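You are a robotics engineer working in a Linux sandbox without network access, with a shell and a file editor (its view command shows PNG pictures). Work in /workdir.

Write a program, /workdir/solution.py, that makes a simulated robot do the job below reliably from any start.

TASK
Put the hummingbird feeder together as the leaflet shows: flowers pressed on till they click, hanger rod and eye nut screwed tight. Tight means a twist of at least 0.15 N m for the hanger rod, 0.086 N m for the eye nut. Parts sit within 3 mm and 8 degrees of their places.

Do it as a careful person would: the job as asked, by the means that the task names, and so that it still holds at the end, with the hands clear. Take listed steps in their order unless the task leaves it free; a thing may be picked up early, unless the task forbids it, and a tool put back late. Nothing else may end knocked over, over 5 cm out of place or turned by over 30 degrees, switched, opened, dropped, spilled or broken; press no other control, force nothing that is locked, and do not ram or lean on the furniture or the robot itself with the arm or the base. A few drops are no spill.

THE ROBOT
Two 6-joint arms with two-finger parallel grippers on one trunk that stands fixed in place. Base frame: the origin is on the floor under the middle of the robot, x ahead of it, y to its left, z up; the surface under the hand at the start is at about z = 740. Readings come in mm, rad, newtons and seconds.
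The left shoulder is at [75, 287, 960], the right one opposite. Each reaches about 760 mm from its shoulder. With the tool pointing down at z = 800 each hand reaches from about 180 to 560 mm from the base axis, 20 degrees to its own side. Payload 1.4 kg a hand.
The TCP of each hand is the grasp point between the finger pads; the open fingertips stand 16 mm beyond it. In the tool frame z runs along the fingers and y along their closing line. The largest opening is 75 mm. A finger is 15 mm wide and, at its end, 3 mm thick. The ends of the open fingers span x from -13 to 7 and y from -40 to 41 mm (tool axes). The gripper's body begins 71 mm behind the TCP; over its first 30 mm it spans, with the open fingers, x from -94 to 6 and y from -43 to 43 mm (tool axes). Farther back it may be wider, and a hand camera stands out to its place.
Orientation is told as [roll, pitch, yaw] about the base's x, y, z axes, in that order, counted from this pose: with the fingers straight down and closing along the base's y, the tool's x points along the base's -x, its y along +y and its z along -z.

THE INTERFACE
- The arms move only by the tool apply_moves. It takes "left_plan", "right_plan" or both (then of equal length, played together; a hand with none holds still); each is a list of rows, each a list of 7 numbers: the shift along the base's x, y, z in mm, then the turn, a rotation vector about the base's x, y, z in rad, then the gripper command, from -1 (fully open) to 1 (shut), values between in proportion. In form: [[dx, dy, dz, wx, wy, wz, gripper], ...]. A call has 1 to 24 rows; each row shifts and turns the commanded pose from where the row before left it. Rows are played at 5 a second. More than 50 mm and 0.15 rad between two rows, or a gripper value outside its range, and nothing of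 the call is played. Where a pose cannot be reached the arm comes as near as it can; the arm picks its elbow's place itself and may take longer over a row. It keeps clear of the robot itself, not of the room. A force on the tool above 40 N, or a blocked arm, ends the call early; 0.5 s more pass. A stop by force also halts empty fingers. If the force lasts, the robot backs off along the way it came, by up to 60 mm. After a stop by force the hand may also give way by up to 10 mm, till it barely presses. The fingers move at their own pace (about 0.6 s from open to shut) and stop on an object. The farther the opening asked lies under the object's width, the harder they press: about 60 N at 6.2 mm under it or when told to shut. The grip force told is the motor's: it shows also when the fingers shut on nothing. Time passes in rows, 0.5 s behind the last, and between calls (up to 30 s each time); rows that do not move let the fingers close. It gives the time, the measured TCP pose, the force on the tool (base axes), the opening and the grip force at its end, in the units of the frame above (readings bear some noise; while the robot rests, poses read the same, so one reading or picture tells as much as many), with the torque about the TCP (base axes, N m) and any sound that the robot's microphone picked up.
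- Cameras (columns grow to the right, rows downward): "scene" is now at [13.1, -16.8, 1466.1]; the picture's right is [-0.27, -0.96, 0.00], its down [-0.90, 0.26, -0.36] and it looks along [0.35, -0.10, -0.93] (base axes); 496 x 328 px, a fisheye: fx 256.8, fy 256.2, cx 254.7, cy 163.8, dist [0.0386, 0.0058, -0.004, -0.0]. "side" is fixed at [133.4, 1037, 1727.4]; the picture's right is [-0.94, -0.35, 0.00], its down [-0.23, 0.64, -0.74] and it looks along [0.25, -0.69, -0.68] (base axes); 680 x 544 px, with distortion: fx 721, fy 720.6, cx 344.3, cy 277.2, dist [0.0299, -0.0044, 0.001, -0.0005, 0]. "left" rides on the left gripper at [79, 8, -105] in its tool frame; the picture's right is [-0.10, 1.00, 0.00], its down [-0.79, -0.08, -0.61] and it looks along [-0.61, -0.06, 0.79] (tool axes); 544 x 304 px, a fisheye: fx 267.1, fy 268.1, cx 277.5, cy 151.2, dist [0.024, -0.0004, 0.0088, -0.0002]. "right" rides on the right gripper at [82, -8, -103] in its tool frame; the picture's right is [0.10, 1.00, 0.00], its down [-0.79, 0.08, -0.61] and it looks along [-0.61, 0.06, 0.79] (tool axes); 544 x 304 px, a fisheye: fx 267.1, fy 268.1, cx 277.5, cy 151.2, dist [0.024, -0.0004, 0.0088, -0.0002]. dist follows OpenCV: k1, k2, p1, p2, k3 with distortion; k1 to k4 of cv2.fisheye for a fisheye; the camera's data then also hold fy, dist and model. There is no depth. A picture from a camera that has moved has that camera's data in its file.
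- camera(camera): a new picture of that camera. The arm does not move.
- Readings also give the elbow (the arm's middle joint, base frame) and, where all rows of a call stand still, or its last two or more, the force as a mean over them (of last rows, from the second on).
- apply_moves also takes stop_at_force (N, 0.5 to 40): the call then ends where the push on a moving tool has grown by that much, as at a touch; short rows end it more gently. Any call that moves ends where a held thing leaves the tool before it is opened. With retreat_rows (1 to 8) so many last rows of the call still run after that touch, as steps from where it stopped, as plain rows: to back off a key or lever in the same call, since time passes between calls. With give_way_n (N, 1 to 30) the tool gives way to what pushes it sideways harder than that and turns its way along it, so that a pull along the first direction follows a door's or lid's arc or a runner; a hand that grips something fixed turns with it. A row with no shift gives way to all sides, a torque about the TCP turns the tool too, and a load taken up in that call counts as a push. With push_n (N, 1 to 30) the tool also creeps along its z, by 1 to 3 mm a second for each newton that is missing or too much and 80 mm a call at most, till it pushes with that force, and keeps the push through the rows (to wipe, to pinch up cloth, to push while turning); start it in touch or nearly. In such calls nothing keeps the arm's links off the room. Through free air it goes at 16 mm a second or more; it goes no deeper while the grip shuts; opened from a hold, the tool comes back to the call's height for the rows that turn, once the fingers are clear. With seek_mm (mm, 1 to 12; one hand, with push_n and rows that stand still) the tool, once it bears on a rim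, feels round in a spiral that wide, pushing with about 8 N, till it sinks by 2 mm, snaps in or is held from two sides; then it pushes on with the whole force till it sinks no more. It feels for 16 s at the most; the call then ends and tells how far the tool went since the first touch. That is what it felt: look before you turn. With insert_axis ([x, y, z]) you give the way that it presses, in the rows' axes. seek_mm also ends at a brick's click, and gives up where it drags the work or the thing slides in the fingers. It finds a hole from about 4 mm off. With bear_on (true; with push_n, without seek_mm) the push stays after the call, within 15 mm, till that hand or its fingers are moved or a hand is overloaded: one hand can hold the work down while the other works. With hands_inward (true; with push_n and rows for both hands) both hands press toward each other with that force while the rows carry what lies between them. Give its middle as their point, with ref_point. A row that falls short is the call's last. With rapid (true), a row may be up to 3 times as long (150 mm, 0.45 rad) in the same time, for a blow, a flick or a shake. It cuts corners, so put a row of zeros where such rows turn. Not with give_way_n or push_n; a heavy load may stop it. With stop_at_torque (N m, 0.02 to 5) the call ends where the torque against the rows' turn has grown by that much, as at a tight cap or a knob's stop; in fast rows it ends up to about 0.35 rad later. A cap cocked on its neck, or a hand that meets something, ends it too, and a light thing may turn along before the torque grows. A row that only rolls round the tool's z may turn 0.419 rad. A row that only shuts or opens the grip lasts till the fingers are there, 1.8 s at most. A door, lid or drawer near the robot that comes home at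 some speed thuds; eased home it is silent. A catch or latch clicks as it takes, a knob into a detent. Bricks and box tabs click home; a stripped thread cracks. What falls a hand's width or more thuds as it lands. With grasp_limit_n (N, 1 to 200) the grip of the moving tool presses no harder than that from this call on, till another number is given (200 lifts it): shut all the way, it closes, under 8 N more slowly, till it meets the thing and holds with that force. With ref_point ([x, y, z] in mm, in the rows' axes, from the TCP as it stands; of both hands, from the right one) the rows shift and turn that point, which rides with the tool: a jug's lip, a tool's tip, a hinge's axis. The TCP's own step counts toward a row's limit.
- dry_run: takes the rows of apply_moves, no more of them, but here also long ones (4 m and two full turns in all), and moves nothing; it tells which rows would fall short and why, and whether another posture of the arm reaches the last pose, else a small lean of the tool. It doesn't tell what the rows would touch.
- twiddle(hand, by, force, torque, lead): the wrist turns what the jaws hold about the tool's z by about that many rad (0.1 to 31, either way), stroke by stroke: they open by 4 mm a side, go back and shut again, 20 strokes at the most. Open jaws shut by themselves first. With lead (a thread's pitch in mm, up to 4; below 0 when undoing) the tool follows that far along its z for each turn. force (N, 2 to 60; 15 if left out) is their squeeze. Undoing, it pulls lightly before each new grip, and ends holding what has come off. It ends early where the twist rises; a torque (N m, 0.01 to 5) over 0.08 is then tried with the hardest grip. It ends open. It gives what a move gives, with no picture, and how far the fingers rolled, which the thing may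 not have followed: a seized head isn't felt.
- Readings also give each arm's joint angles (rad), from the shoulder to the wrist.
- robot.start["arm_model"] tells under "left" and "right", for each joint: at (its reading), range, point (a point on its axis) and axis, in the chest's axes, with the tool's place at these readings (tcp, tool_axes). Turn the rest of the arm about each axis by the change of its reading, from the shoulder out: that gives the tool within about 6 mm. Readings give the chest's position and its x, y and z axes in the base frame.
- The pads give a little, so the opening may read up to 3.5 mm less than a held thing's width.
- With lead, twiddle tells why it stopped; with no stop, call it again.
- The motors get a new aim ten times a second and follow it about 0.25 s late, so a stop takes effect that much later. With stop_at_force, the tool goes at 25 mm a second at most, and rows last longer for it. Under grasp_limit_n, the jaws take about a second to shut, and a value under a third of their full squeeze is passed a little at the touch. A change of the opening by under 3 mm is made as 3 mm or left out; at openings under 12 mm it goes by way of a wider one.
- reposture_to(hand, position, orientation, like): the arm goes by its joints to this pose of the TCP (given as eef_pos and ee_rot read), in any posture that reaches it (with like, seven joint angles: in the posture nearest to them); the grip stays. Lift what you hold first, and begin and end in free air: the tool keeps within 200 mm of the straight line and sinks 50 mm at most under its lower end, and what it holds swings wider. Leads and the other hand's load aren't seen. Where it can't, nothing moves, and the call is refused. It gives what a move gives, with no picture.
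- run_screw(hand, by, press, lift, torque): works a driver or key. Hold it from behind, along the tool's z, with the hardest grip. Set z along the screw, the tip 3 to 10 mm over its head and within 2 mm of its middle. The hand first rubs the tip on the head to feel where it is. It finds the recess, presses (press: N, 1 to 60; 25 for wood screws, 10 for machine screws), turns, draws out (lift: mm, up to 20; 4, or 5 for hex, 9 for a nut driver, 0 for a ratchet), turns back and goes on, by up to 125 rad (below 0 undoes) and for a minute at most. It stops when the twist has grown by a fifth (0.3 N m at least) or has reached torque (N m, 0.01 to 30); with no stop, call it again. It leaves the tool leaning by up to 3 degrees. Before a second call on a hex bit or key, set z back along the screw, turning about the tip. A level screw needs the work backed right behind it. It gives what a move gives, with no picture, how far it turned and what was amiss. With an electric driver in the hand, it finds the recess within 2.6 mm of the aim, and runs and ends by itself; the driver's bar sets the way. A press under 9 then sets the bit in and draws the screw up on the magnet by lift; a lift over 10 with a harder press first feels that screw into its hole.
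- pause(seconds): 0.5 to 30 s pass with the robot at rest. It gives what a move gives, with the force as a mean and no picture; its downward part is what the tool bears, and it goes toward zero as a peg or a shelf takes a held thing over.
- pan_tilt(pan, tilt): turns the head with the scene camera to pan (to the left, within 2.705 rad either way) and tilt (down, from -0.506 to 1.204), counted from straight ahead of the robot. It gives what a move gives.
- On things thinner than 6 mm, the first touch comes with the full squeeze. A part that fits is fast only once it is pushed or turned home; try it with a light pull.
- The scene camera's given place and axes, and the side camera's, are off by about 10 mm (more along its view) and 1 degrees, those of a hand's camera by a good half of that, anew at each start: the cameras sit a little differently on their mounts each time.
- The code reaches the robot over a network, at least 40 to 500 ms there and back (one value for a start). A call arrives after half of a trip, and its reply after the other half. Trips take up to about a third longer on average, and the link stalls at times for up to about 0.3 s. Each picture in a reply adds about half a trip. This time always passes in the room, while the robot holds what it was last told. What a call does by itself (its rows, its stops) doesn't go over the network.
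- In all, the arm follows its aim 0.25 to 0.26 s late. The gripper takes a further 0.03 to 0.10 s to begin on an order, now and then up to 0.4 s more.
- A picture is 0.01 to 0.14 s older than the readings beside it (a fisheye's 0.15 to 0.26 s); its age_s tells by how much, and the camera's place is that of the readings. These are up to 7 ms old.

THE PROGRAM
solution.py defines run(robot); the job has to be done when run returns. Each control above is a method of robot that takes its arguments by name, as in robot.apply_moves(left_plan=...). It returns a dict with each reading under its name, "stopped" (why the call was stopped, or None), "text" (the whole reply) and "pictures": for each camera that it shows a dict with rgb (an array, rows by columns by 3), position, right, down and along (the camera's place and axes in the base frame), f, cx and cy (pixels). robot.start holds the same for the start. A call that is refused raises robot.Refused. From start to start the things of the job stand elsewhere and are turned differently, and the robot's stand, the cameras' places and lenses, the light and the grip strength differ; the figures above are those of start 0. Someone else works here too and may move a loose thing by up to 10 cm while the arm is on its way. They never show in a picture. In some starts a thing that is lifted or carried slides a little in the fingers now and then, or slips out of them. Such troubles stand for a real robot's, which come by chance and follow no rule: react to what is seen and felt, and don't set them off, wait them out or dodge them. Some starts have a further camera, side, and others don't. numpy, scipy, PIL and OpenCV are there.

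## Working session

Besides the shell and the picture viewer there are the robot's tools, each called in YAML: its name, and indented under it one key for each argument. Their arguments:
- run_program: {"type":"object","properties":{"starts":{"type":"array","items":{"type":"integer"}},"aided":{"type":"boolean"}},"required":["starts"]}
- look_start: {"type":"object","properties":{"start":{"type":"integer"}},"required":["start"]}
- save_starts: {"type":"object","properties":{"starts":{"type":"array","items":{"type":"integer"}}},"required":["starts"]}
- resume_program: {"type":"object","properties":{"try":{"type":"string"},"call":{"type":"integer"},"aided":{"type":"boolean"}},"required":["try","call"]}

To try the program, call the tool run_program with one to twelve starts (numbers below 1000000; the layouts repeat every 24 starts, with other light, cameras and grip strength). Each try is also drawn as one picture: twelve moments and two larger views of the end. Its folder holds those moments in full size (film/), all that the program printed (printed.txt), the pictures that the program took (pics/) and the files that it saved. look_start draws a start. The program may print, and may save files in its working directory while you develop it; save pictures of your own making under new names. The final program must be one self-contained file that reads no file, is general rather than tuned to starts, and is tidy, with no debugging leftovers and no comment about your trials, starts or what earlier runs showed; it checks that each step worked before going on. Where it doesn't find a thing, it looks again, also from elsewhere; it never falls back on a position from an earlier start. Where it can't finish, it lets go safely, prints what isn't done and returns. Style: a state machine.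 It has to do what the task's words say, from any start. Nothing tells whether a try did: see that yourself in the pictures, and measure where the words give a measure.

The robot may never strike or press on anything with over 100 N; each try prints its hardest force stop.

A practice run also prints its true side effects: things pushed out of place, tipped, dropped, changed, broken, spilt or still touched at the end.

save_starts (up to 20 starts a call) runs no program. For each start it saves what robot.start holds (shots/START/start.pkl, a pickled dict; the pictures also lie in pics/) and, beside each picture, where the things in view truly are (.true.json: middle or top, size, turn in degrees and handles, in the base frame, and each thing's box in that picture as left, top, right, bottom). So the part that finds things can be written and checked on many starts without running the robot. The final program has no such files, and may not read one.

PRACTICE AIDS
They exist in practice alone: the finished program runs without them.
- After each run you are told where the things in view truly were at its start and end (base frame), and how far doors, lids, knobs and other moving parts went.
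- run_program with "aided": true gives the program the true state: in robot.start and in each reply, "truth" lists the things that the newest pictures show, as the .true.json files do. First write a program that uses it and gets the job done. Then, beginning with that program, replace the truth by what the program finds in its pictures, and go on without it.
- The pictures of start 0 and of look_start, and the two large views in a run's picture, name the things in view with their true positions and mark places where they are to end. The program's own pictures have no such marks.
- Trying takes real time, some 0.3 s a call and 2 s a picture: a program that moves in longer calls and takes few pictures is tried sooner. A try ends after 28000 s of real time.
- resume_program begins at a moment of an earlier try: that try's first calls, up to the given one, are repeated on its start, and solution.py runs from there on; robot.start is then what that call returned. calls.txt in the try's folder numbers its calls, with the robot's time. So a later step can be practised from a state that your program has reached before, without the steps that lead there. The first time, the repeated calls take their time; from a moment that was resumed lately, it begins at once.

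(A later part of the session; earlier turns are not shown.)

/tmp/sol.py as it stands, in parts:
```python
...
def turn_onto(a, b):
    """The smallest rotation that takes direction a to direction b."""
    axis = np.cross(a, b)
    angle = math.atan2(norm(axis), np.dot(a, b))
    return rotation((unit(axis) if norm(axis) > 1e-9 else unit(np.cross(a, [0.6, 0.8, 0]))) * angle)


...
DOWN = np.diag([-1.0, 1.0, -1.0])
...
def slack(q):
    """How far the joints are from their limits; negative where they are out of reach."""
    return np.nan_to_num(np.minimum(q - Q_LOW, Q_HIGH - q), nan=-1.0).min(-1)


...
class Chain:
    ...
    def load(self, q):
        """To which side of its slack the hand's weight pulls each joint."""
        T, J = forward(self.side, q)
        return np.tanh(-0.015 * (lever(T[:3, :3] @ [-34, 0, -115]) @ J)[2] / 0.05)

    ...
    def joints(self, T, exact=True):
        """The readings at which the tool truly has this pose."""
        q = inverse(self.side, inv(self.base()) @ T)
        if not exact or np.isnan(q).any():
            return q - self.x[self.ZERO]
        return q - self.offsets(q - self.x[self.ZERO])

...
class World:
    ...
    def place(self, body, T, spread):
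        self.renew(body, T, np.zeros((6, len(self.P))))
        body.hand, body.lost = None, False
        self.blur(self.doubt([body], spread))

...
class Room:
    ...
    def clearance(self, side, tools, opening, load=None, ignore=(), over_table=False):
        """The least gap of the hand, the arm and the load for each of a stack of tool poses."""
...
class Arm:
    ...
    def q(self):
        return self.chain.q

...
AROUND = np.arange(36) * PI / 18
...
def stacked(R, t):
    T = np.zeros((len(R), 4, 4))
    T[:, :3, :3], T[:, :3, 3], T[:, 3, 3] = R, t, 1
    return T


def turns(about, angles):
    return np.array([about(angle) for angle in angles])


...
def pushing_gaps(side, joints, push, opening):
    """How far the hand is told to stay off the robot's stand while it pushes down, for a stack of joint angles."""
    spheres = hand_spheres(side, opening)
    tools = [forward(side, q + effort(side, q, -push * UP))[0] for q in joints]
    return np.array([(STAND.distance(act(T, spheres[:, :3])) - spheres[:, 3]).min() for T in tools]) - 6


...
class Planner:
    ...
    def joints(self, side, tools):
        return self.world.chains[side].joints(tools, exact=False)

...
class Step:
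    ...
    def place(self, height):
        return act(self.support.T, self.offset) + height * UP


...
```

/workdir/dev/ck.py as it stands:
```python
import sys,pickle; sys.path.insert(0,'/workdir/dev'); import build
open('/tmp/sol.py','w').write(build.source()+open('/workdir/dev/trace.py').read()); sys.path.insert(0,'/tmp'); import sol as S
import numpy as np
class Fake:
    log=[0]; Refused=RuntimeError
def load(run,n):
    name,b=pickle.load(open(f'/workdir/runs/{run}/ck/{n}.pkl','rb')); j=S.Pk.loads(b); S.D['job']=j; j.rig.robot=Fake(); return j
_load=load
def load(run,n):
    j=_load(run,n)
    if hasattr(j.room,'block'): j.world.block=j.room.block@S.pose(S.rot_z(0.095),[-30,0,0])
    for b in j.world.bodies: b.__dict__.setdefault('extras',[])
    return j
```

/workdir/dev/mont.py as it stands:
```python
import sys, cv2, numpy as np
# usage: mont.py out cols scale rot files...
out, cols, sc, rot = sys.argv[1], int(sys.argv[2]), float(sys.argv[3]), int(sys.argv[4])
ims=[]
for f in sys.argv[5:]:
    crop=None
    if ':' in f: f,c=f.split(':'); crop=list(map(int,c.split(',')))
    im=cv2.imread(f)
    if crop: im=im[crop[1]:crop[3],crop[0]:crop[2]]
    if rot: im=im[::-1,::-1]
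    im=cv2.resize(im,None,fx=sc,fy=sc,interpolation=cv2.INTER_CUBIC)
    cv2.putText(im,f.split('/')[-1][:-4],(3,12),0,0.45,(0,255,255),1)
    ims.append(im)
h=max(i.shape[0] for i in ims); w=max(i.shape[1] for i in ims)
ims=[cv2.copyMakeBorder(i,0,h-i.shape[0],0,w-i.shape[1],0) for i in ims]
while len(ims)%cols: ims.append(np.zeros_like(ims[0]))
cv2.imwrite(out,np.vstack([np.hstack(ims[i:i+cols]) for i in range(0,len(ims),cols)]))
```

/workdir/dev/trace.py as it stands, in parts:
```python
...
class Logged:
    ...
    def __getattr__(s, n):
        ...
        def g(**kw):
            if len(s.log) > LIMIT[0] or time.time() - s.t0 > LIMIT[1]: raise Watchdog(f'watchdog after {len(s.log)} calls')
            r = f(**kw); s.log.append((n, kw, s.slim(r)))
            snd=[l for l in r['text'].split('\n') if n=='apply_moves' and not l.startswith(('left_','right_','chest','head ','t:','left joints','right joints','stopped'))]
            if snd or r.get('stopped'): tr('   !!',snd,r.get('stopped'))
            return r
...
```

```bash
cd /workdir && sed -i "s/'left joints','right joints','stopped'/'left joints','right joints','stop'/" dev/trace.py && awk '($1>=272 && $1<=345)' runs/023_start73/trace.txt | grep -v "stops so far.*None\|TROUBLE" | cut -c1-170; echo; awk '($1>=286 && $1<=330)' runs/023_start93/trace.txt | cut -c1-170; cat src/p3_parts.py
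```

```text
 272 LEAVE flow2 t=441
 273   fingers 40.0 39.5 0.1 rel 0.18 -1.67 h 6.95 tilt -5 -3
 275   look right 0.1s cove:0.75/73/1.2 flow2:0.75/62/1.4 +3   rel -0.06 -0.30 h 7.09 tilt -5 3
 275 INSPECT flow3 t=445
 278   look right 0.0s flow3:0.69/58/1.8 +2   
 278 PICK flow3 t=451 right rest 0 hold [ 0.   0.  17.5] lean 0.83 cant 0.00 cost 2.1
 280   look right 0.1s flow3:0.74/100/1.3 +3   
 283   look right 0.0s flow3:0.77/113/0.6 +3   
 284   glide [-2.8 -0.9 -2.8]  [-6.5, -2.4, 1.6]
 285   look right 0.0s flow3:0.62/122/3.2 +3   
 289   settled [-1.2 -0.5  0.7 -1.3 -0.9  4.2] 
 290   fingers 0.0 25.6 37.9 
 291   glide [1.6 0.3 6.8]  [0.1, 0.1, -1.7]
 292   look right 0.0s flow3:0.58/81/0.8 +3  inhand [13.1 -0.1 16. ] [-729.2    1.4 -684.3] 
 292 SET_DOWN flow3 t=472
 292   berth [ 470 -140] [ 6.8  2.5 -6.8]
 295   look right 0.1s flow3:0.52/80/3.3 +4  inhand [17.1 -0.1 13.1] [-891.6    0.2 -452.9] 
 302   settled [  7.6   0.5  -5.4   2.6 -32.2 -16.1] 
 303    !! ['stops so far: 1, the hardest at 42 N'] stopped in row 11 (right hand): the force on the tool passed its limit at 42 N (the readings are from after the stop);
 304 RECOVER flow3 t=495
 306   glide [-3.3 -0.4 -3.4]  [2.2, -0.1, -3.1]
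 306 SET_DOWN flow3 t=498
 306   berth [ 470 -140] [ 8.4  3.1 -4.5]
 308   look right 0.1s flow3:0.64/83/1.8 +3  inhand [15.5  0.2 15. ] [-912.3  -13.7 -409.4] 
 309    !! ['stops so far: 2, the hardest at 46 N'] stopped in row 8 (right hand): the force on the tool passed its limit at 46 N (the readings are from after the stop); 
 310 RECOVER flow3 t=503
 312   glide [-3.7 -1.2 -4.9]  [2.4, 1.1, -3.3]
 312 SET_DOWN flow3 t=506
 312   berth [ 470 -140] [ 8.   4.4 -4.1]
 314   look right 0.1s flow3:0.56/121/0.8 +5  inhand [16.3  0.  14. ] [-891.6  -10.4 -452.6] 
 321   settled [  3.6   0.5  -7.6  -0.6 -24.8   3.8] 
 322    !! ['stops so far: 3, the hardest at 46 N'] stopped in row 11 (right hand): the force on the tool passed its limit at 43 N (the readings are from after the stop);
 323 RECOVER flow3 t=521
 325   glide [-5.9 -0.8 -6.4]  [1.7, 0.4, -4.0]
 325 SET_DOWN flow3 t=524
 325   berth [ 470 -140] [ 7.8  4.4 -4.5]
 327   look right 0.1s flow3:0.79/83/2.6 +4  inhand [13.  -0.1 17.1] [-758.4   -3.2 -651.7] 
 333   settled [ -0.   -0.1   2.7   2.8 -12.8   4.9] 
 334   glide [-1.6 -0.3 -1.7]  [0.3, 0.4, 2.1]
 335   fingers 40.0 39.5 0.1 
 337   look right 0.1s flow3:0.88/106/0.5 +4   
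 337 PICK flow3 t=543 right rest None hold [ 0.   0.  17.5] lean 0.00 cant 0.00 cost 0.0
 340   look right 0.0s flow3:0.77/75/1.8 +2   
 343   look right 0.0s flow3:0.75/83/1.9 +2   
 344   glide [-1.1  0.2  0.4]  [0.6, -1.0, 2.1]
 345   look right 0.0s flow3:0.76/101/0.9 +1   

 286    !! ['heard: snap'] None
 286   push 10 rel -1.09 -1.05 h 6.61 tilt -1 -5 [-0.8, 0.0, 8.3]
 287 LEAVE flow5 t=529
 288   fingers 40.0 39.7 0.0 rel -1.17 -0.93 h 7.33 tilt -2 -5
 290   look right 0.1s cove:0.83/111/1.7 flow5:0.74/79/1.1 +3   rel 0.08 -0.28 h 7.52 tilt 5 -5
 290 INSPECT flow3 t=534
 292   look right 0.0s flow3:0.79/62/3.0 +1   
 292 PICK flow3 t=539 right rest 0 hold [ 0.   0.  17.5] lean 1.00 cant 0.00 cost 6.0
 294   look right 0.1s flow3:0.80/95/1.0 +1   
 297   look right 0.1s flow3:0.68/102/0.6 +1   
 298   glide [-1.7 -0.8 -2.6]  [-5.5, -0.4, 1.8]
 299   look right 0.1s flow3:0.53/107/0.4 +1   
 307   settled [ 1.1 -0.1 -2.1  2.8 -2.3 -1.5] 
 308   fingers 0.0 0.0 39.7 
 308 TROUBLE Trouble('the fingers have not closed on the flower')
 308 RECOVER flow3 t=568
 310   fingers 44.8 45.1 0.1 
 311   glide [0.8 0.  7.7]  [-1.1, 1.0, -2.2]
 312   look right 0.2s  +1   
 312 INSPECT flow3 t=575
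 315   look right 0.0s flow3:0.15/65/0.9 +1   
 315 TROUBLE Trouble('no hand can get at the flower')
 315 RECOVER flow3 t=580
 317   glide [ 0.1 -0.4  3.7]  [-0.2, -0.6, -1.9]
 318   look right 0.0s  +1   
 318 TROUBLE Trouble('no hand can get at the flower')
 318 RECOVER flow3 t=586
 320   glide [ -2.1  -0.6 -23.9]  [0.5, 0.5, 1.7]
 321   look right 0.0s  +1   
 321 TROUBLE Trouble('no hand can get at the flower')
 321 RECOVER flow3 t=592
 323   glide [-1.8  0.8  0.8]  [3.2, 1.6, -1.2]
 324   look right 0.0s  +1   
 324 INSPECT flow3 t=598
 326   look right 0.0s flow3:0.77/55/0.5 +1   
 326 TROUBLE Trouble('no hand can get at the flower')
 326 RECOVER flow3 t=601
 328   glide [-1.4 -0.8 -0.4]  [0.1, 0.4, -0.9]
 329   look right 0.0s  +1   
 329 TROUBLE Trouble('no hand can get at the flower')
 329 RECOVER flow3 t=606


# ---------------------------------------------------------------- the parts

class Kind:
    """What is known of a part beforehand.

    The plain shape is round; the full one has the spokes, pegs or petals, which repeat by the period.
    The hull is a set of rings round it, each from an inner to an outer radius and from one height to another.
    Each rest is a tilt about x and the height of the part's origin when it lies so on the table.
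    """

    def __init__(self, name, colour, hull, plain, full=None, period=0.0, rests=()):
        self.name, self.colour, self.hull, self.period = name, colour, np.array(hull, float), period
        self.plain, self.full = plain, full or plain
        self.rests = [(0.0, 0.0), *rests]
        self.radius, self.height = self.hull[:, 1].max(), self.hull[:, 3].max()
        self.middle = UP * self.height / 2
        self.span = math.hypot(self.radius, self.height / 2)

    def distance(self, points):
        """How far points in the part's frame lie outside its hull."""
        r, z = np.hypot(points[..., :1], points[..., 1:2]), points[..., 2:]
        inner, outer, low, high = self.hull.T
        across, along = np.maximum(np.where(inner > 0, inner - r, -99), r - outer), np.maximum(low - z, z - high)
        return (np.hypot(np.maximum(across, 0), np.maximum(along, 0)) + np.minimum(np.maximum(across, along), 0)).min(-1)

    def cloud(self):
        """Points all over the hull."""
        return np.vstack([circle(r, int(r / 2.6) + 4, z) for inner, outer, low, high in self.hull
                          for r in np.linspace(inner, outer, int((outer - inner) / 18) + 2)
                          for z in np.linspace(low, high, int((high - low) / 18) + 2)])


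class EyeNut(Kind):
    def distance(self, points):
        barrel = np.maximum(np.hypot(points[..., 0], points[..., 1]) - 10, abs(points[..., 2] - 7.6) - 7.6)
        eye = np.hypot(np.hypot(points[..., 0], points[..., 2] - 33) - 13.4, points[..., 1]) - 2.8
        return np.minimum(barrel, eye)

    def cloud(self):
        return np.vstack([circle(10, 8), circle(10, 8, 15.2), act(EYE[0].T, circle(16.2, 12))])


def ring_of(count, profile, colour, T, flush=-1):
    return [Lathe(profile, colour, pose(rot_z(2 * PI * k / count)) @ T, flush) for k in range(count)]


PEG_CIRCLE = 44.0
HOOPS = [Lathe([(66.8, 0), (71.15, 0), (71.15, 8.45), (66.8, 8.45), (66.8, 0)], GREEN),
         Lathe([(90.8, 11.4), (93.9, 11.4), (96, 13.5), (96, 17.4), (93.9, 19.5), (90.8, 19.5), (88.7, 17.4),
                (88.7, 13.5), (90.8, 11.4)], GREEN)]
SPOKES = ring_of(8, [(2.6, 0), (2.6, 22.9)], GREEN, pose(rot_y(1.06), [71, 0, 3.3]))
LID = [Lathe([(4.24, 0), (65.9, 0), (65.9, 3), (11.9, 6), (11.9, 24), (4.24, 24), (4.24, 0)], RED)]
PEGS = ring_of(5, [(8.8, 2), (8.8, 8), (3.33, 8), (3.33, 13.6), (2.5, 14.6), (0, 14.6)], RED, pose(t=[PEG_CIRCLE, 0, 0]))
CALYX = [(3.3, 6), (3.3, 0), (7.87, 0), (7.87, 9.1), (12.3, 17.45)]
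PETALS = ring_of(5, [(0, 17.45), (6.28, 17.45), (6.28, 18.3), (0, 18.3)], YELLOW, pose(t=[7.28, 0, 0]), 2)
BARREL = [Lathe([(4.17, 3), (4.17, 0), (9.85, 0), (9.85, 15.4), (4.6, 19), (0, 19)], BRASS)]
EYE = [Lathe(circle(2.7, 12)[[*range(12), 0], :2] + [13.5, 0], BRASS, pose(rot_x(PI / 2), [0, 0, 33]))]
ROD_SOCKET = [Lathe([(30, 0), (30, 8), (13.5, 8)], -1)]
BLOCK = Box([-27, -27, 0], [87, 27, 14])

DISH = Kind("dish", RED, [(0, 73, 0, 24), (0, 64.4, 0, 36), (0, 4, 0, 73)], [
    Lathe([(0, 0), (46.6, 0), (63, 19.5)], -1),
    Lathe([(63, 19.5), (73, 19.8), (73, 23.7), (64.4, 23.7), (64.4, 35.6), (61.2, 35.6),
           (61.2, 20.1), (44.4, 3.9), (8.6, 3.9), (6.7, 35.8), (0, 35.8)], RED),
    Lathe([(0, 35.8), (4, 35.8), (4, 72), (3, 73), (0, 73)], BRASS)])
RING = Kind("perch ring", GREEN, [(66.8, 71.2, 0, 8.5), (88.7, 96, 11.4, 19.5)], HOOPS, HOOPS + SPOKES, PI / 4)
COVER = Kind("cover", RED, [(0, 66, 0, 6), (35, 53, 0, 14.6), (0, 11.9, 0, 24)], LID, LID + PEGS, 2 * PI / 5)
FLOWER = Kind("flower", YELLOW, [(0, 7.9, 0, 18.3), (0, 13.5, 13, 18.3)],
              [Lathe(CALYX + [(12.8, 17.5), (12.8, 18.3), (0, 18.3)], YELLOW)],
              [Lathe(CALYX + [(3.5, 17.5), (3.5, 18.4), (1.8, 18.4), (1.8, 10)], YELLOW, flush=6)] + PETALS,
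              2 * PI / 5, [(PI, 18.3), (1.29, 7.56)])
ROD = Kind("hanger rod", BRASS, [(0, 13, 0, 22), (0, 4, 0, 105), (0, 9.9, 49.6, 51.8)], [
    Lathe([(4.2, 5), (4.2, 0), (13, 0), (13, 19.2), (3.95, 24.6), (3.95, 49.6), (9.85, 49.6), (9.85, 51.8), (2.9, 51.8),
           (2.9, 104.2), (2.1, 105), (0, 105)], BRASS)], rests=[(1.67, 14.85)])
GUARD = Kind("rain guard", WHITE, [(0, 70, 0, 9), (0, 50, 0, 17), (0, 11.9, 0, 34)], [
    Lathe([(3.2, 15), (68, 0), (70.1, 0), (70.1, 2.7), (44.5, 13.8), (11.9, 18.6), (11.9, 34), (3.2, 34), (3.2, 15)], WHITE)])
MOAT = Kind("ant moat", GREEN, [(0, 23, 0, 23.2)], [
    Lathe([(3.4, 0), (20.75, 0), (22.9, 21.3), (19.7, 21.3), (18.75, 3.3), (8.07, 3.3), (8.07, 23.2), (3.4, 23.2),
           (3.4, 0)], GREEN)], rests=[(PI, 23.2), (1.47, 20.65)])
NUT = EyeNut("eye nut", BRASS, [(0, 10, 0, 49.2), (0, 16.2, 22, 44)], BARREL + EYE, period=PI, rests=[(1.798, 13.17)])
KIT = [DISH, RING, COVER, FLOWER, FLOWER, FLOWER, FLOWER, FLOWER, ROD, GUARD, MOAT, NUT]


SHIFTING, TURNING, FITTING = range(3)
PAD_MIDDLE, PAD_END, PAD_TIP, PAD_CORNER = (0, 0), (1, 10.5), (-2, 14), (3.9, 12.7)


class Hold:
    """A way to grasp a part: a point of it lies at a place (x, z) on the pads, with the fingers so far apart.

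    The grade is the most exacting use that it is good for. Without a closing direction the fingers may close any way
    across the part's axis; slant is how far they may be askew for shifting the part. A hold at the pads' corners lies
    so near the table that it is taken with the fingers resting there.
    """

    def __init__(self, grade, point, pad, width, closing=None, slant=0.0):
        self.grade, self.point, self.in_tool = grade, np.array(point, float), np.array([pad[0], 0.0, pad[1]])
        self.width, self.closing, self.slant, self.low = width, closing, slant, pad == PAD_CORNER


HOLDS = {
    DISH: [Hold(FITTING, 62 * UP, PAD_MIDDLE, 8)],
    RING: [Hold(FITTING, 92.35 * way + 15.4 * UP, (0.7, 7), 7.3, way) for way in circle(1, 16)[1::2]],
    COVER: [Hold(FITTING, 16 * UP, (1, 10), 23.8), Hold(TURNING, 20 * UP, PAD_END, 23.8)],
    FLOWER: [Hold(FITTING, 17.5 * UP, (0.6, 6), 26), Hold(TURNING, 17.5 * UP, PAD_END, 26),
             Hold(TURNING, 4 * UP, PAD_END, 15.7), Hold(SHIFTING, 17.5 * UP, PAD_TIP, 26, slant=0.3)],
    ROD: [Hold(FITTING, 50.7 * UP, PAD_MIDDLE, 19.7), Hold(TURNING, 72 * UP, PAD_MIDDLE, 5.8),
          Hold(TURNING, 80 * UP, PAD_END, 5.8, slant=0.3)],
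    GUARD: [Hold(FITTING, 27 * UP, (1, 10), 23.8), Hold(TURNING, 30 * UP, PAD_END, 23.8)],
    MOAT: [Hold(FITTING, 20 * UP, (0.3, 3), 45.6), Hold(TURNING, 19 * UP, PAD_END, 45.6),
           Hold(SHIFTING, 20 * UP, PAD_TIP, 45.6, slant=0.3)],
    NUT: [Hold(FITTING, 36 * UP, PAD_MIDDLE, 5.6, (0, 1, 0)), Hold(TURNING, 33 * UP, PAD_CORNER, 32.4, (1, 0, 0)),
          Hold(TURNING, 7 * UP, (1, 10), 20, (1, 0, 0), 0.3),
          *(Hold(SHIFTING, 33 * UP, PAD_CORNER, 32.4, rot_y(angle)[:, 0]) for angle in (-0.4, 0.4)),
          *(Hold(SHIFTING, [0, -2, 33] - 9 * way, PAD_CORNER, 50, way, 0.1)
            for way in (rot_y(angle)[:, 2] for angle in (-0.45, 0, 0.45)))]}


class Body:
    """One part. Its pose is told in the tool's frame while a hand holds it, else in the base frame."""

    def __init__(self, kind, slot):
        self.kind, self.slot = kind, slot
        self.T = None
        self.hand = None
        self.rest = int(kind is NUT)
        self.lost = True
        self.sure = False
        self.turn_known = False
        self.turn_matters = bool(kind.period)
        self.fitted = False
        self.buried = False
        self.socketed = kind is ROD
        self.extras = []

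    def shape(self, detailed=True):
        own = self.kind.full + self.extras if detailed and self.turn_known else self.kind.plain
        return own + ROD_SOCKET * self.socketed

    def take_on(self, other, place):
        """Adds the shape of a part that stands fast and upright at this place on it."""
        T = pose(rot_z(azimuth(self.T[:3, :3].T @ other.T[:3, 0])), place)
        self.extras += [Lathe(lathe.profile, lathe.colour, M, lathe.flush) for lathe, M in placed(other.shape(), T)]
        other.buried = True
```

```bash
cd /workdir && cat dev/ovl.py; rm -f /tmp/m.png; ls runs/023_start73/pics | sed -n 1,3p; python dev/mont.py /tmp/m.png 3 3 0 runs/023_start73/pics/{292,295,308,314,327}_right.png:200,60,400,220 runs/023_start93/pics/299_right.png:200,60,400,220
```

```text
# usage: ovl.py out half scale run:call:name[:bodyidx] ...   overlay of the model at a checkpoint on its newest picture
import sys,glob,json,cv2,pickle; sys.path.insert(0,'/workdir/dev')
from ck import *
def getview(j,run,n):
    L=pickle.load(open(f'/workdir/runs/{run}/log.pkl','rb'))
    import replay
    L=replay.load(f'/workdir/runs/{run}'); base=getattr(getview,'base',0); i=n-base
    while L[i][0]!='camera': i-=1
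    (c,p),=L[i][2]['pictures'].items(); p=replay.pic(p)
    return j.sight.view(c,p,j.arms[c].opening if c in S.SIDES else None)
def draw(j,v,b,half,sc):
    cam=j.world.camera_frame(v); T,H=j.world.relative(cam,j.world.body_frame(b))
    f=j.sight.fit(v,cam[0],b,T,H@j.world.P@H.T+np.diag([.3]*3+[1e-4]*3)); T=S.nudged(T,f.step)
    c=v.project(S.act(T,b.kind.middle)); x0,y0=(c-half).astype(int)
    im=cv2.warpAffine(np.uint8(v.rgb[:,:,::-1]),np.float32([[sc,0,-x0*sc],[0,sc,-y0*sc]]),(2*half*sc,2*half*sc),flags=cv2.INTER_CUBIC)
    for p,m,bd in zip(v.project(S.act(T,f.line.points)),f.matched,f.line.border):
        cv2.circle(im,tuple(((p-[x0,y0])*sc).round().astype(int)),1,((0,255,0) if bd else (255,255,0)) if m>0.4 else ((0,0,255) if bd else (255,0,255)),-1)
    cv2.putText(im,'%.2f'%f.score,(3,14),0,0.5,(0,255,255),1); return im
if __name__=='__main__':
    half,sc=int(sys.argv[2]),int(sys.argv[3]); ims=[]
    for a in sys.argv[4:]:
        run,n,k=a.split(':'); j=load(run,int(n)); ims.append(draw(j,getview(j,run,int(n)),j.world.bodies[int(k)],half,sc))
    cols=min(len(ims),3)
    while len(ims)%cols: ims.append(ims[0]*0)
    cv2.imwrite(sys.argv[1],np.vstack([np.hstack(ims[i:i+cols]) for i in range(0,len(ims),cols)]))
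000_left.json
000_left.png
000_right.json[ WARN:0@0.016] global loadsave.cpp:275 findDecoder imread_('runs/023_start73/pics/295_right.png'): can't open/read file: check file path/integrity
Traceback (most recent call last):
  File "/workdir/dev/mont.py", line 9, in <module>
    if crop: im=im[crop[1]:crop[3],crop[0]:crop[2]]
                ~~^^^^^^^^^^^^^^^^^^^^^^^^^^^^^^^^^
TypeError: 'NoneType' object is not subscriptable
```

View /tmp/m.png

```text
The path /tmp/m.png does not exist. Please provide a valid path.
```

```bash
cd /workdir && ls runs/023_start73/pics | grep png | sed -n 60,100p | tr '\n' ' '; ls runs/023_start73/pics | wc -l; cat dev/replay.py; cat dev/again.py; cat dev/mont.py
```

```text
232_right.png 254_right.png 257_right.png 260_right.png 263_right.png 270_right.png 273_right.png 277_right.png 286_right.png 289_right.png 292_right.png 294_right.png 298_right.png 302_right.png 305_right.png 315_right.png 319_right.png 321_right.png 324_right.png 326_right.png 334_right.png 337_right.png 351_right.png 357_right.png 371_right.png 381_right.png 384_right.png 388_right.png 390_right.png 395_right.png 398_right.png 401_right.png 411_right.png 415_right.png 418_right.png 420_right.png 429_right.png 431_right.png 436_right.png 438_right.png 441_right.png 364
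import pickle,cv2,numpy as np,glob
def load(d):
    L=pickle.load(open(d+'/log.pkl','rb')); files={c:sorted(glob.glob(f'{d}/pics/*_{c}.png'),key=lambda f:int(f.split('/')[-1].split('_')[0])) for c in('left','right','scene','side')}
    for i,(n,k,r) in enumerate(L):
        for c,p in r.get('pictures',{}).items():
            if files[c]: p['file']=files[c].pop(0)
    return L
def pic(p):
    return dict(p,rgb=cv2.imread(p['file'])[:,:,::-1].copy())
# re-runs the program from a checkpoint on the logged replies (tolerant of differing call counts); prints its trace
import sys,os; sys.path.insert(0,'/workdir/dev')
from ovl import *
import replay
class End(Exception): pass
class Again:
    Refused=RuntimeError
    def __init__(s,run,n,last): s.L=replay.load('/workdir/runs/'+run); s.i=n; s.last=last; s.grip=None
    log=property(lambda s:range(s.i+1))
    def slim(s,r): return r
    def step(s):
        s.i+=1
        if s.i>s.last: raise End
        return s.L[s.i][2]
    def camera(s,camera):
        j=S.D['job']
        while s.L[s.i+1][0]!='camera':
            j.rig.reading=r=s.step()
            for x in S.SIDES: j.world.follow(x,S.joints_read(x,r))
        r=s.step(); return dict(r,pictures={k:replay.pic(p) for k,p in r['pictures'].items()})
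    def move(s,**kw):
        j=S.D['job']; nxt=s.L[s.i+1]
        if 'grasp_limit_n' in kw:
            while 'grasp_limit_n' not in s.L[s.i+1][1]: s.step()
        elif nxt[0]=='camera' or 'grasp_limit_n' in nxt[1]: return j.rig.reading
        return s.step()
    apply_moves=reposture_to=pan_tilt=move
def again(run,n,last,state=None,prep=None):
    os.makedirs('/tmp/ag',exist_ok=True); os.chdir('/tmp/ag')
    name=pickle.load(open(f'/workdir/runs/{run}/ck/{n}.pkl','rb'))[0]; j=load(run,n); j.rig.robot=Again(run,n,last); S.D['out'].clear()
    if prep: prep(j)
    j.survey=getattr(j,state or name)
    try: j.run()
    except End: pass
    return j
if __name__=='__main__':
    again(sys.argv[1],int(sys.argv[2]),int(sys.argv[3])); print('\n'.join(S.D['out']))
import sys, cv2, numpy as np
# usage: mont.py out cols scale rot files...
out, cols, sc, rot = sys.argv[1], int(sys.argv[2]), float(sys.argv[3]), int(sys.argv[4])
ims=[]
for f in sys.argv[5:]:
    crop=None
    if ':' in f: f,c=f.split(':'); crop=list(map(int,c.split(',')))
    im=cv2.imread(f)
    if crop: im=im[crop[1]:crop[3],crop[0]:crop[2]]
    if rot: im=im[::-1,::-1]
    im=cv2.resize(im,None,fx=sc,fy=sc,interpolation=cv2.INTER_CUBIC)
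    cv2.putText(im,f.split('/')[-1][:-4],(3,12),0,0.45,(0,255,255),1)
    ims.append(im)
h=max(i.shape[0] for i in ims); w=max(i.shape[1] for i in ims)
ims=[cv2.copyMakeBorder(i,0,h-i.shape[0],0,w-i.shape[1],0) for i in ims]
while len(ims)%cols: ims.append(np.zeros_like(ims[0]))
cv2.imwrite(out,np.vstack([np.hstack(ims[i:i+cols]) for i in range(0,len(ims),cols)]))
```

```bash
cd /workdir && cat > dev/pics.py <<'E'
# usage: pics.py cols scale crop(x0,y0,x1,y1|-) run:call,call ...  -> /tmp/m.png
import sys,os,subprocess; sys.path.insert(0,'/workdir/dev'); import replay
fs=[]
for a in sys.argv[4:]:
    run,ns=a.split(':'); L=replay.load('/workdir/runs/'+run)
    for n in ns.split(','):
        (c,p),=L[int(n)][2]['pictures'].items(); fs.append(p['file']+('' if sys.argv[3]=='-' else ':'+sys.argv[3]))
if os.path.exists('/tmp/m.png'): os.remove('/tmp/m.png')
subprocess.run(['python','/workdir/dev/mont.py','/tmp/m.png',sys.argv[1],sys.argv[2],'0']+fs)
E
python dev/pics.py 3 3 215,85,385,225 023_start73:292,295,308,327 023_start93:297,299
```

```text
(no output)
```

View /tmp/m.png

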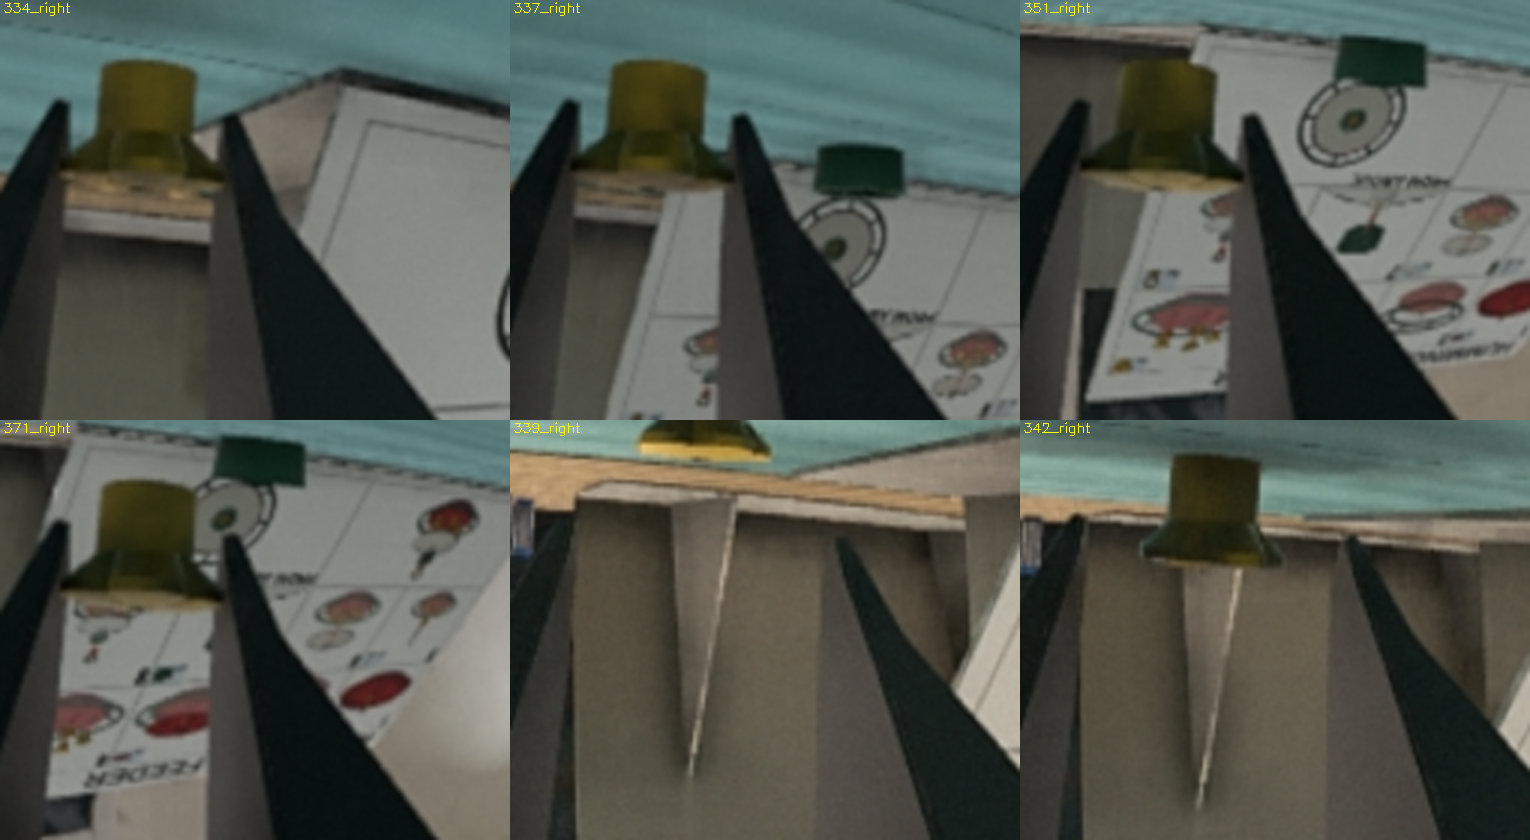

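```bash
cd /workdir && cat runs/02[013]*/trace.txt | grep -A1 "heard: snap" | grep -o "push [0-9]*" | sort | uniq -c; ls runs/023_start88/ck | sort -n | tr '\n' ' ' | cut -c1-200; cat > /tmp/t.py <<'E'
import sys; sys.path.insert(0,'/workdir/dev')
from ck import *
j=load('023_start88',223); st=j.step; b=j.body; print(st.place(0),b.hand)
for side in ('right',):
  R=S.turns(S.rot_z,S.AROUND)@S.turn_onto(S.DOWN@b.T[:3,2],S.UP)@S.DOWN
  T=S.stacked(R,st.place(st.seat)-R@b.T[:3,3]); q=j.planner.joints(side,T); ok=S.slack(q)>0
  print(np.degrees(S.AROUND[ok]).round()); print(S.slack(q[ok])); print(j.room.clearance(side,T[ok],40,ignore=[b]))
  for p in (10,16,22,34): print(p,S.pushing_gaps(side,q[ok],p,40)+6)
E
python /tmp/t.py; awk '($1>=236 && $1<=294)' runs/023_start91/trace.txt | cut -c1-100 | head -30
```

```text
     50 push 10
     94 push 16
31.pkl 43.pkl 51.pkl 68.pkl 77.pkl 80.pkl 94.pkl 112.pkl 115.pkl 131.pkl 147.pkl 150.pkl 153.pkl 170.pkl 179.pkl 190.pkl 205.pkl 208.pkl 211.pkl 223.pkl 225.pkl 235.pkl 249.pkl 251.pkl 258.pkl 272.pkl
[272.   44.1 776.2] right
[  0.  10.  20.  30.  40.  50.  60.  70.  80.  90. 100. 110. 120. 130. 140. 150. 160. 170. 180. 300. 310. 320. 330. 340. 350.]
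[0.6 0.6 0.6 0.6 0.6 0.6 0.6 0.6 0.6 0.6 0.6 0.6 0.6 0.7 0.7 0.6 0.4 0.2 0.1 0.1 0.3 0.4 0.6 0.7 0.7]
[-0.8 -0.9 -0.9 -1.  -1.  -1.  -1.  -1.  -1.  -0.9 -0.9 -0.9  0.5  3.8  5.5  5.5  4.9  3.  -0.   3.2  4.9  6.   5.8  3.7  0.4]
10 [24.7 27.  30.6 35.9 43.1 51.9 53.4 50.4 48.5 47.9 32.  17.1  4.3 -5.5 -4.5 -3.6 -3.2 -4.5 -6.3 43.1 35.2 29.4 25.7 24.  23.7]
16 [ 12.9  16.1  20.9  27.4  34.7  42.7  51.7  48.3  46.1  45.   28.7  13.3   0.  -10.6 -16.  -14.2 -12.5 -14.6 -16.7  27.4  21.2  17.7  13.8  11.6  11.4]
22 [  4.9   7.8  11.7  17.2  24.5  33.6  44.2  46.   43.3  41.8  25.1   9.2  -4.5 -15.5 -23.7 -24.3 -21.8 -21.3 -23.7  14.6   7.1   2.5   0.8   1.2   2.8]
34 [-17.2 -13.2  -7.1   0.8  10.5  21.4  33.5  40.5  37.1  34.7  17.3   0.6 -13.9 -25.8 -34.7 -40.5 -38.4 -34.7 -37.9   1.4  -6.5 -12.7 -16.9 -19.1 -19.2]
 236   fingers 40.0 39.6 0.1 rel -2.00 -0.42 h 6.53 tilt 1 -4
 238   look right 0.2s cove:0.80/99/4.0 flow2:0.79/60/2.7 +3 lost flow5  rel -0.32 0.09 h 7.40 tilt 
 238 FIND flow5 t=437
 243   look scene 0.3s  +2 lost flow5  
 245   look scene 0.7s  +2 lost flow5  
 247   look scene 0.3s  +3 lost flow5  
 249   look scene 0.8s  +2 lost flow5  
 251   look right 0.3s  +1 lost flow5  
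 253   look right 0.9s  +2 lost flow5  
 255   look right 0.2s  +2 lost flow5  
 257   look right 0.0s  +0 lost flow5  
 259   look right 0.1s  +2 lost flow5  
 261   look right 0.2s  +2 lost flow5  
 263   look right 0.1s  +3 lost flow5  
 265   look right 0.4s  +2 lost flow5  
 267   look right 0.4s  +1 lost flow5  
 269   look right 0.3s  +0 lost flow5  
 272   look left 0.0s  +0 lost flow5  
 274   look left 0.1s  +0 lost flow5  
 276   look left 0.2s  +2 lost flow5  
 278   look left 0.1s  +1 lost flow5  
 280   look left 0.1s  +1 lost flow5  
 282   look left 0.1s  +2 lost flow5  
 284   look left 0.1s  +2 lost flow5  
 286   look left 0.1s  +1 lost flow5  
 288   look left 0.0s  +0 lost flow5  
 291   look left 0.0s  +0 lost flow5  
 291 TROUBLE Trouble('the flower is nowhere to be seen')
 291 RECOVER flow5 t=525
 293   glide [ 0.6 -1.7 -3.8]  [-0.1, -7.7, -1.7]
```

```bash
cd /workdir && python dev/pics.py 2 1.3 - 023_start91:249,251,253,269
```

```text
(no output)
```

View /tmp/m.png

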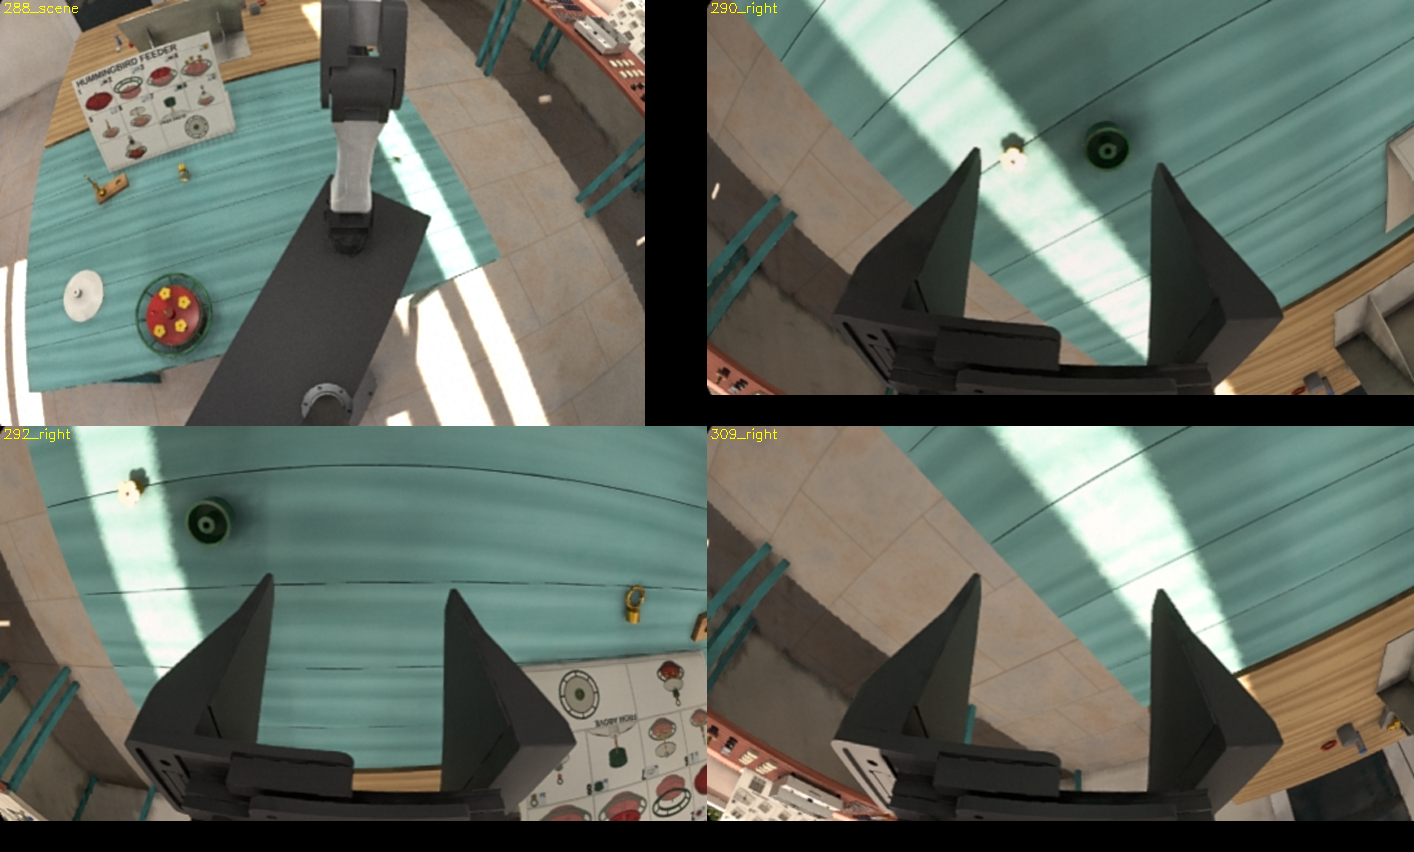

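```bash
cd /workdir && sed -n 1,125p src/p2_vision.py; grep -n "^def \|^class " src/p2_vision.py
```

```text
# ---------------------------------------------------------------- pictures

TABLE, RED, GREEN, YELLOW, BRASS, WHITE, WOOD, BLACK, THIN_BRASS = range(9)
# Mean and spread of log(R / G), log(G / B) and log(G), each relative to the table's colour.
COLOURS = np.float32([
    [[0.0, 0.0, -0.05], [0.12, 0.07, 0.35]], [[1.5, 0.0, -1.1], [0.4, 0.17, 0.5]],
    [[-0.1, 0.33, -0.65], [0.2, 0.11, 0.45]], [[0.62, 1.15, 0.0], [0.15, 0.35, 0.4]],
    [[0.68, 1.0, -0.5], [0.22, 0.35, 0.55]], [[0.45, 0.0, 0.2], [0.11, 0.08, 0.3]],
    [[0.75, 0.35, -0.25], [0.12, 0.1, 0.35]], [[0.38, 0.0, -1.15], [0.16, 0.12, 0.4]],
    [[0.26, 0.33, -0.25], [0.12, 0.14, 0.4]]])


def sample(image, uv):
    """Bilinear values of an image at an array of pixel positions."""
    flat = np.float32(uv).reshape(-1, 2)
    padded = np.pad(flat, ((0, 1000 - len(flat) % 1000), (0, 0))).reshape(-1, 1000, 2)
    values = cv2.remap(image, padded, None, cv2.INTER_LINEAR, borderMode=cv2.BORDER_REPLICATE)
    return values.reshape(-1, *image.shape[2:])[:len(flat)].reshape(uv.shape[:-1] + image.shape[2:])


class View:
    """A fisheye picture with the likelihood of each colour at each pixel."""

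    def __init__(self, picture, table_colour):
        self.focal = np.array([picture["f"], picture.get("fy", picture["f"])])
        self.centre = np.array([picture["cx"], picture["cy"]])
        self.dist = np.array(picture["dist"])[:4]
        self.rgb = np.float32(picture["rgb"])
        self.size = np.array(self.rgb.shape[1::-1])
        smooth = cv2.GaussianBlur(self.rgb, (0, 0), 0.6)
        logs = np.log(smooth + 8)
        some = logs[::4, ::4].reshape(-1, 3)
        teal = some[(some[:, 1] - some[:, 0] > 0.18) & (abs(some[:, 1] - some[:, 2]) < 0.16)
                    & (some[:, 1] > 4.4) & (some[:, 1] < 5.4)]
        self.table_colour = np.median(teal, 0) if len(teal) > 0.12 * len(some) else table_colour
        logs -= self.table_colour
        tint = np.stack([logs[..., 0] - logs[..., 1], logs[..., 1] - logs[..., 2], logs[..., 1]], -1)
        odds = np.stack([-0.5 * (((tint - mean) / spread) ** 2).sum(-1) - np.log(spread.prod())
                         for mean, spread in COLOURS])
        odds = np.exp(0.6 * (odds - odds.max(0)))
        self.colour = np.float32(odds / odds.sum(0))
        self.colour[BRASS] += self.colour[YELLOW] + self.colour[THIN_BRASS] * np.clip(tint[..., 1] / 0.6, 0, 1)
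        self.colour[YELLOW] = self.colour[BRASS]
        self.brightness = tint[..., 2]
        self.glare = np.float32((smooth[..., 1] > 238) & (smooth[..., 2] > 170))
        self.blind = np.zeros(self.rgb.shape[:2], np.float32)

    def bend(self, angle):
        u = angle * angle
        return angle * (1 + u * (self.dist[0] + u * (self.dist[1] + u * (self.dist[2] + u * self.dist[3]))))

    def project(self, points):
        r = np.maximum(np.hypot(points[..., 0], points[..., 1]), 1e-9)
        angle = np.minimum(np.arctan2(r, points[..., 2]), 1.6)
        return points[..., :2] * (self.bend(angle) / r)[..., None] * self.focal + self.centre

    def rays(self, uv):
        m = (uv - self.centre) / self.focal
        r = np.maximum(np.linalg.norm(m, axis=-1), 1e-9)
        angles = np.linspace(0, 1.5, 600)
        angle = np.interp(r, self.bend(angles), angles)
        return np.concatenate([m * (np.sin(angle) / r)[..., None], np.cos(angle)[..., None]], -1)

    def shows(self, uv):
        return ((uv > 3) & (uv < self.size - 4)).all(-1) & (sample(self.blind, uv) < 0.1)

    def slopes(self, points, normals):
        """Pixels that each point moves along its normal for a mm of each camera coordinate."""
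        uv = self.project(points)
        return np.stack([((self.project(points + 0.01 * e) - uv) * normals).sum(-1) * 100 for e in np.eye(3)], -1)


# ---------------------------------------------------------------- shapes

class Lathe:
    """A solid of revolution from its (radius, height) profile, with the outside to the right of the profile.

    One of colour -1 hides what is behind it but has no edges that can be relied on.
    """

    def __init__(self, profile, colour, T=None, flush=-1):
        self.profile, self.colour, self.flush = np.array(profile, float), colour, flush
        self.T = pose() if T is None else T
        self.run = np.diff(self.profile, axis=0)
        self.length = np.linalg.norm(self.run, axis=1)
        self.normal = np.c_[self.run[:, 1], -self.run[:, 0]] / self.length[:, None]
        self.level = (self.normal * self.profile[:-1]).sum(1)
        self.face = np.cumsum(np.r_[0, (self.normal[1:] * self.normal[:-1]).sum(1) < 0.83])
        self.middle = UP * (self.profile[:, 1].min() + self.profile[:, 1].max()) / 2
        self.radius = np.hypot(self.profile[:, 0], self.profile[:, 1] - self.middle[2]).max() + 0.1

    def cast(self, eye, rays):
        """The distance along each ray to the solid, and the face that is hit."""
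        depth, face = np.full(len(rays), np.inf), np.zeros(len(rays), int)
        to_middle = self.middle - eye
        near = to_middle @ to_middle - (rays @ to_middle) ** 2 < self.radius ** 2
        if not near.any():
            return depth, face
        d = rays[near]
        a, b, c, dz = (d[:, :2] ** 2).sum(1)[:, None], (d[:, :2] @ eye[:2])[:, None], eye[:2] @ eye[:2], d[:, 2:]
        nr, nz = self.normal.T
        k = self.level - nz * eye[2]
        A, B, C = nr ** 2 * a - (nz * dz) ** 2, nr ** 2 * b + k * nz * dz, nr ** 2 * c - k * k
        root = np.sqrt(np.maximum(B * B - A * C, 0))
        A = np.where(abs(A) < 1e-12, 1e-12, A)
        best = np.inf
        for t in ((-B - root) / A, (-B + root) / A):
            r = np.sqrt(np.maximum(a * t * t + 2 * b * t + c, 0)) - self.profile[:-1, 0]
            z = eye[2] + dz * t - self.profile[:-1, 1]
            along = r * self.run[:, 0] + z * self.run[:, 1]
            hit = (t > 0) & (abs(r * nr + z * nz) < 1e-3) & (along >= 0) & (along <= self.length ** 2)
            best = np.minimum(best, np.where(hit, t, np.inf))
        depth[near], face[near] = best.min(1), self.face[best.argmin(1)]
        return depth, face

    def edges(self, eye, spacing):
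        """Points on the rims and flanks that show as edges from the eye, with tangents and outward normals."""
        distance, bearing = math.hypot(eye[0], eye[1]), azimuth(eye)
        rows = [np.zeros((0, 6))]
        closed = np.allclose(self.profile[0], self.profile[-1])
        for i, (nr, nz) in enumerate(self.normal):
            if (i or closed) and self.profile[i, 0] > 0.3:
                a = np.linspace(0, 2 * PI, max(8, int(2 * PI * self.profile[i, 0] / spacing)), endpoint=False)
15:def sample(image, uv):
23:class View:
77:class Lathe:
142:class Box:
160:def cast(solids, rays):
171:def placed(shape, T):
175:class Outline:
194:def outline(view, shape, T, others, spacing):
223:def find_edges(view, line, uv, reach):
243:def edge_jacobian(view, line, T):
250:def align(view, line, T, covariance):
275:def overlap(view, shape, T, others, kind):
291:class Fit:
341:def nominal_mount(side):
347:def finger_outline(view, T, opening):
360:def hide_hand(view, T, opening):
```

```bash
cd /workdir && python - <<'E'
import cv2,numpy as np
np.set_printoptions(linewidth=220)
im=cv2.imread('runs/023_start91/pics/290_right.png')[:,:,::-1]
for y in (121,):
    print(im[y,218:254].T)
print(im[98:138:1,235].T)
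im=cv2.imread('runs/023_start91/pics/288_scene.png')[:,:,::-1]
print(im[117,296:312].T)
E
ls shots | wc -l; ls -d runs/0*/pics | wc -l
```

```text
[[226 227 227 228 228 231 236 241 246 247 247 247 247 248 248 250 249 249 250 248 248 248 246 246 247 248 246 238 223 215 215 218 219 216 214 212]
 [238 239 238 239 239 239 239 240 241 241 240 239 239 238 239 241 240 239 240 239 240 239 238 238 239 240 241 240 232 230 232 235 237 236 235 235]
 [225 225 225 226 225 224 220 217 216 216 216 218 219 220 222 224 224 223 226 227 229 230 230 231 232 232 230 225 213 210 211 215 218 217 216 216]]
[[214 215 204 173 122  75  66  68  68  68  69  73  76  77  83 142 235 251 250 248 248 248 248 249 242 204 159 179 230 247 249 248 245 239 235 231 229 226 223 220]
 [239 239 231 200 148  99  87  87  86  83  82  83  82  77  77 131 223 241 241 239 240 240 239 239 229 185 136 159 214 235 239 241 240 237 237 237 239 238 238 236]
 [222 222 212 180 130  83  73  73  72  70  68  68  63  50  39  88 183 213 224 227 228 229 228 223 207 158 108 134 197 224 231 232 229 225 224 224 225 224 223 222]]
[[187 215 225 234 240 245 253 253 254 254 253 255 253 254 252 251]
 [228 254 255 255 255 255 255 254 253 254 252 254 253 254 255 255]
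 [211 237 245 252 254 254 255 254 254 253 251 253 253 254 255 255]]
24
32
```

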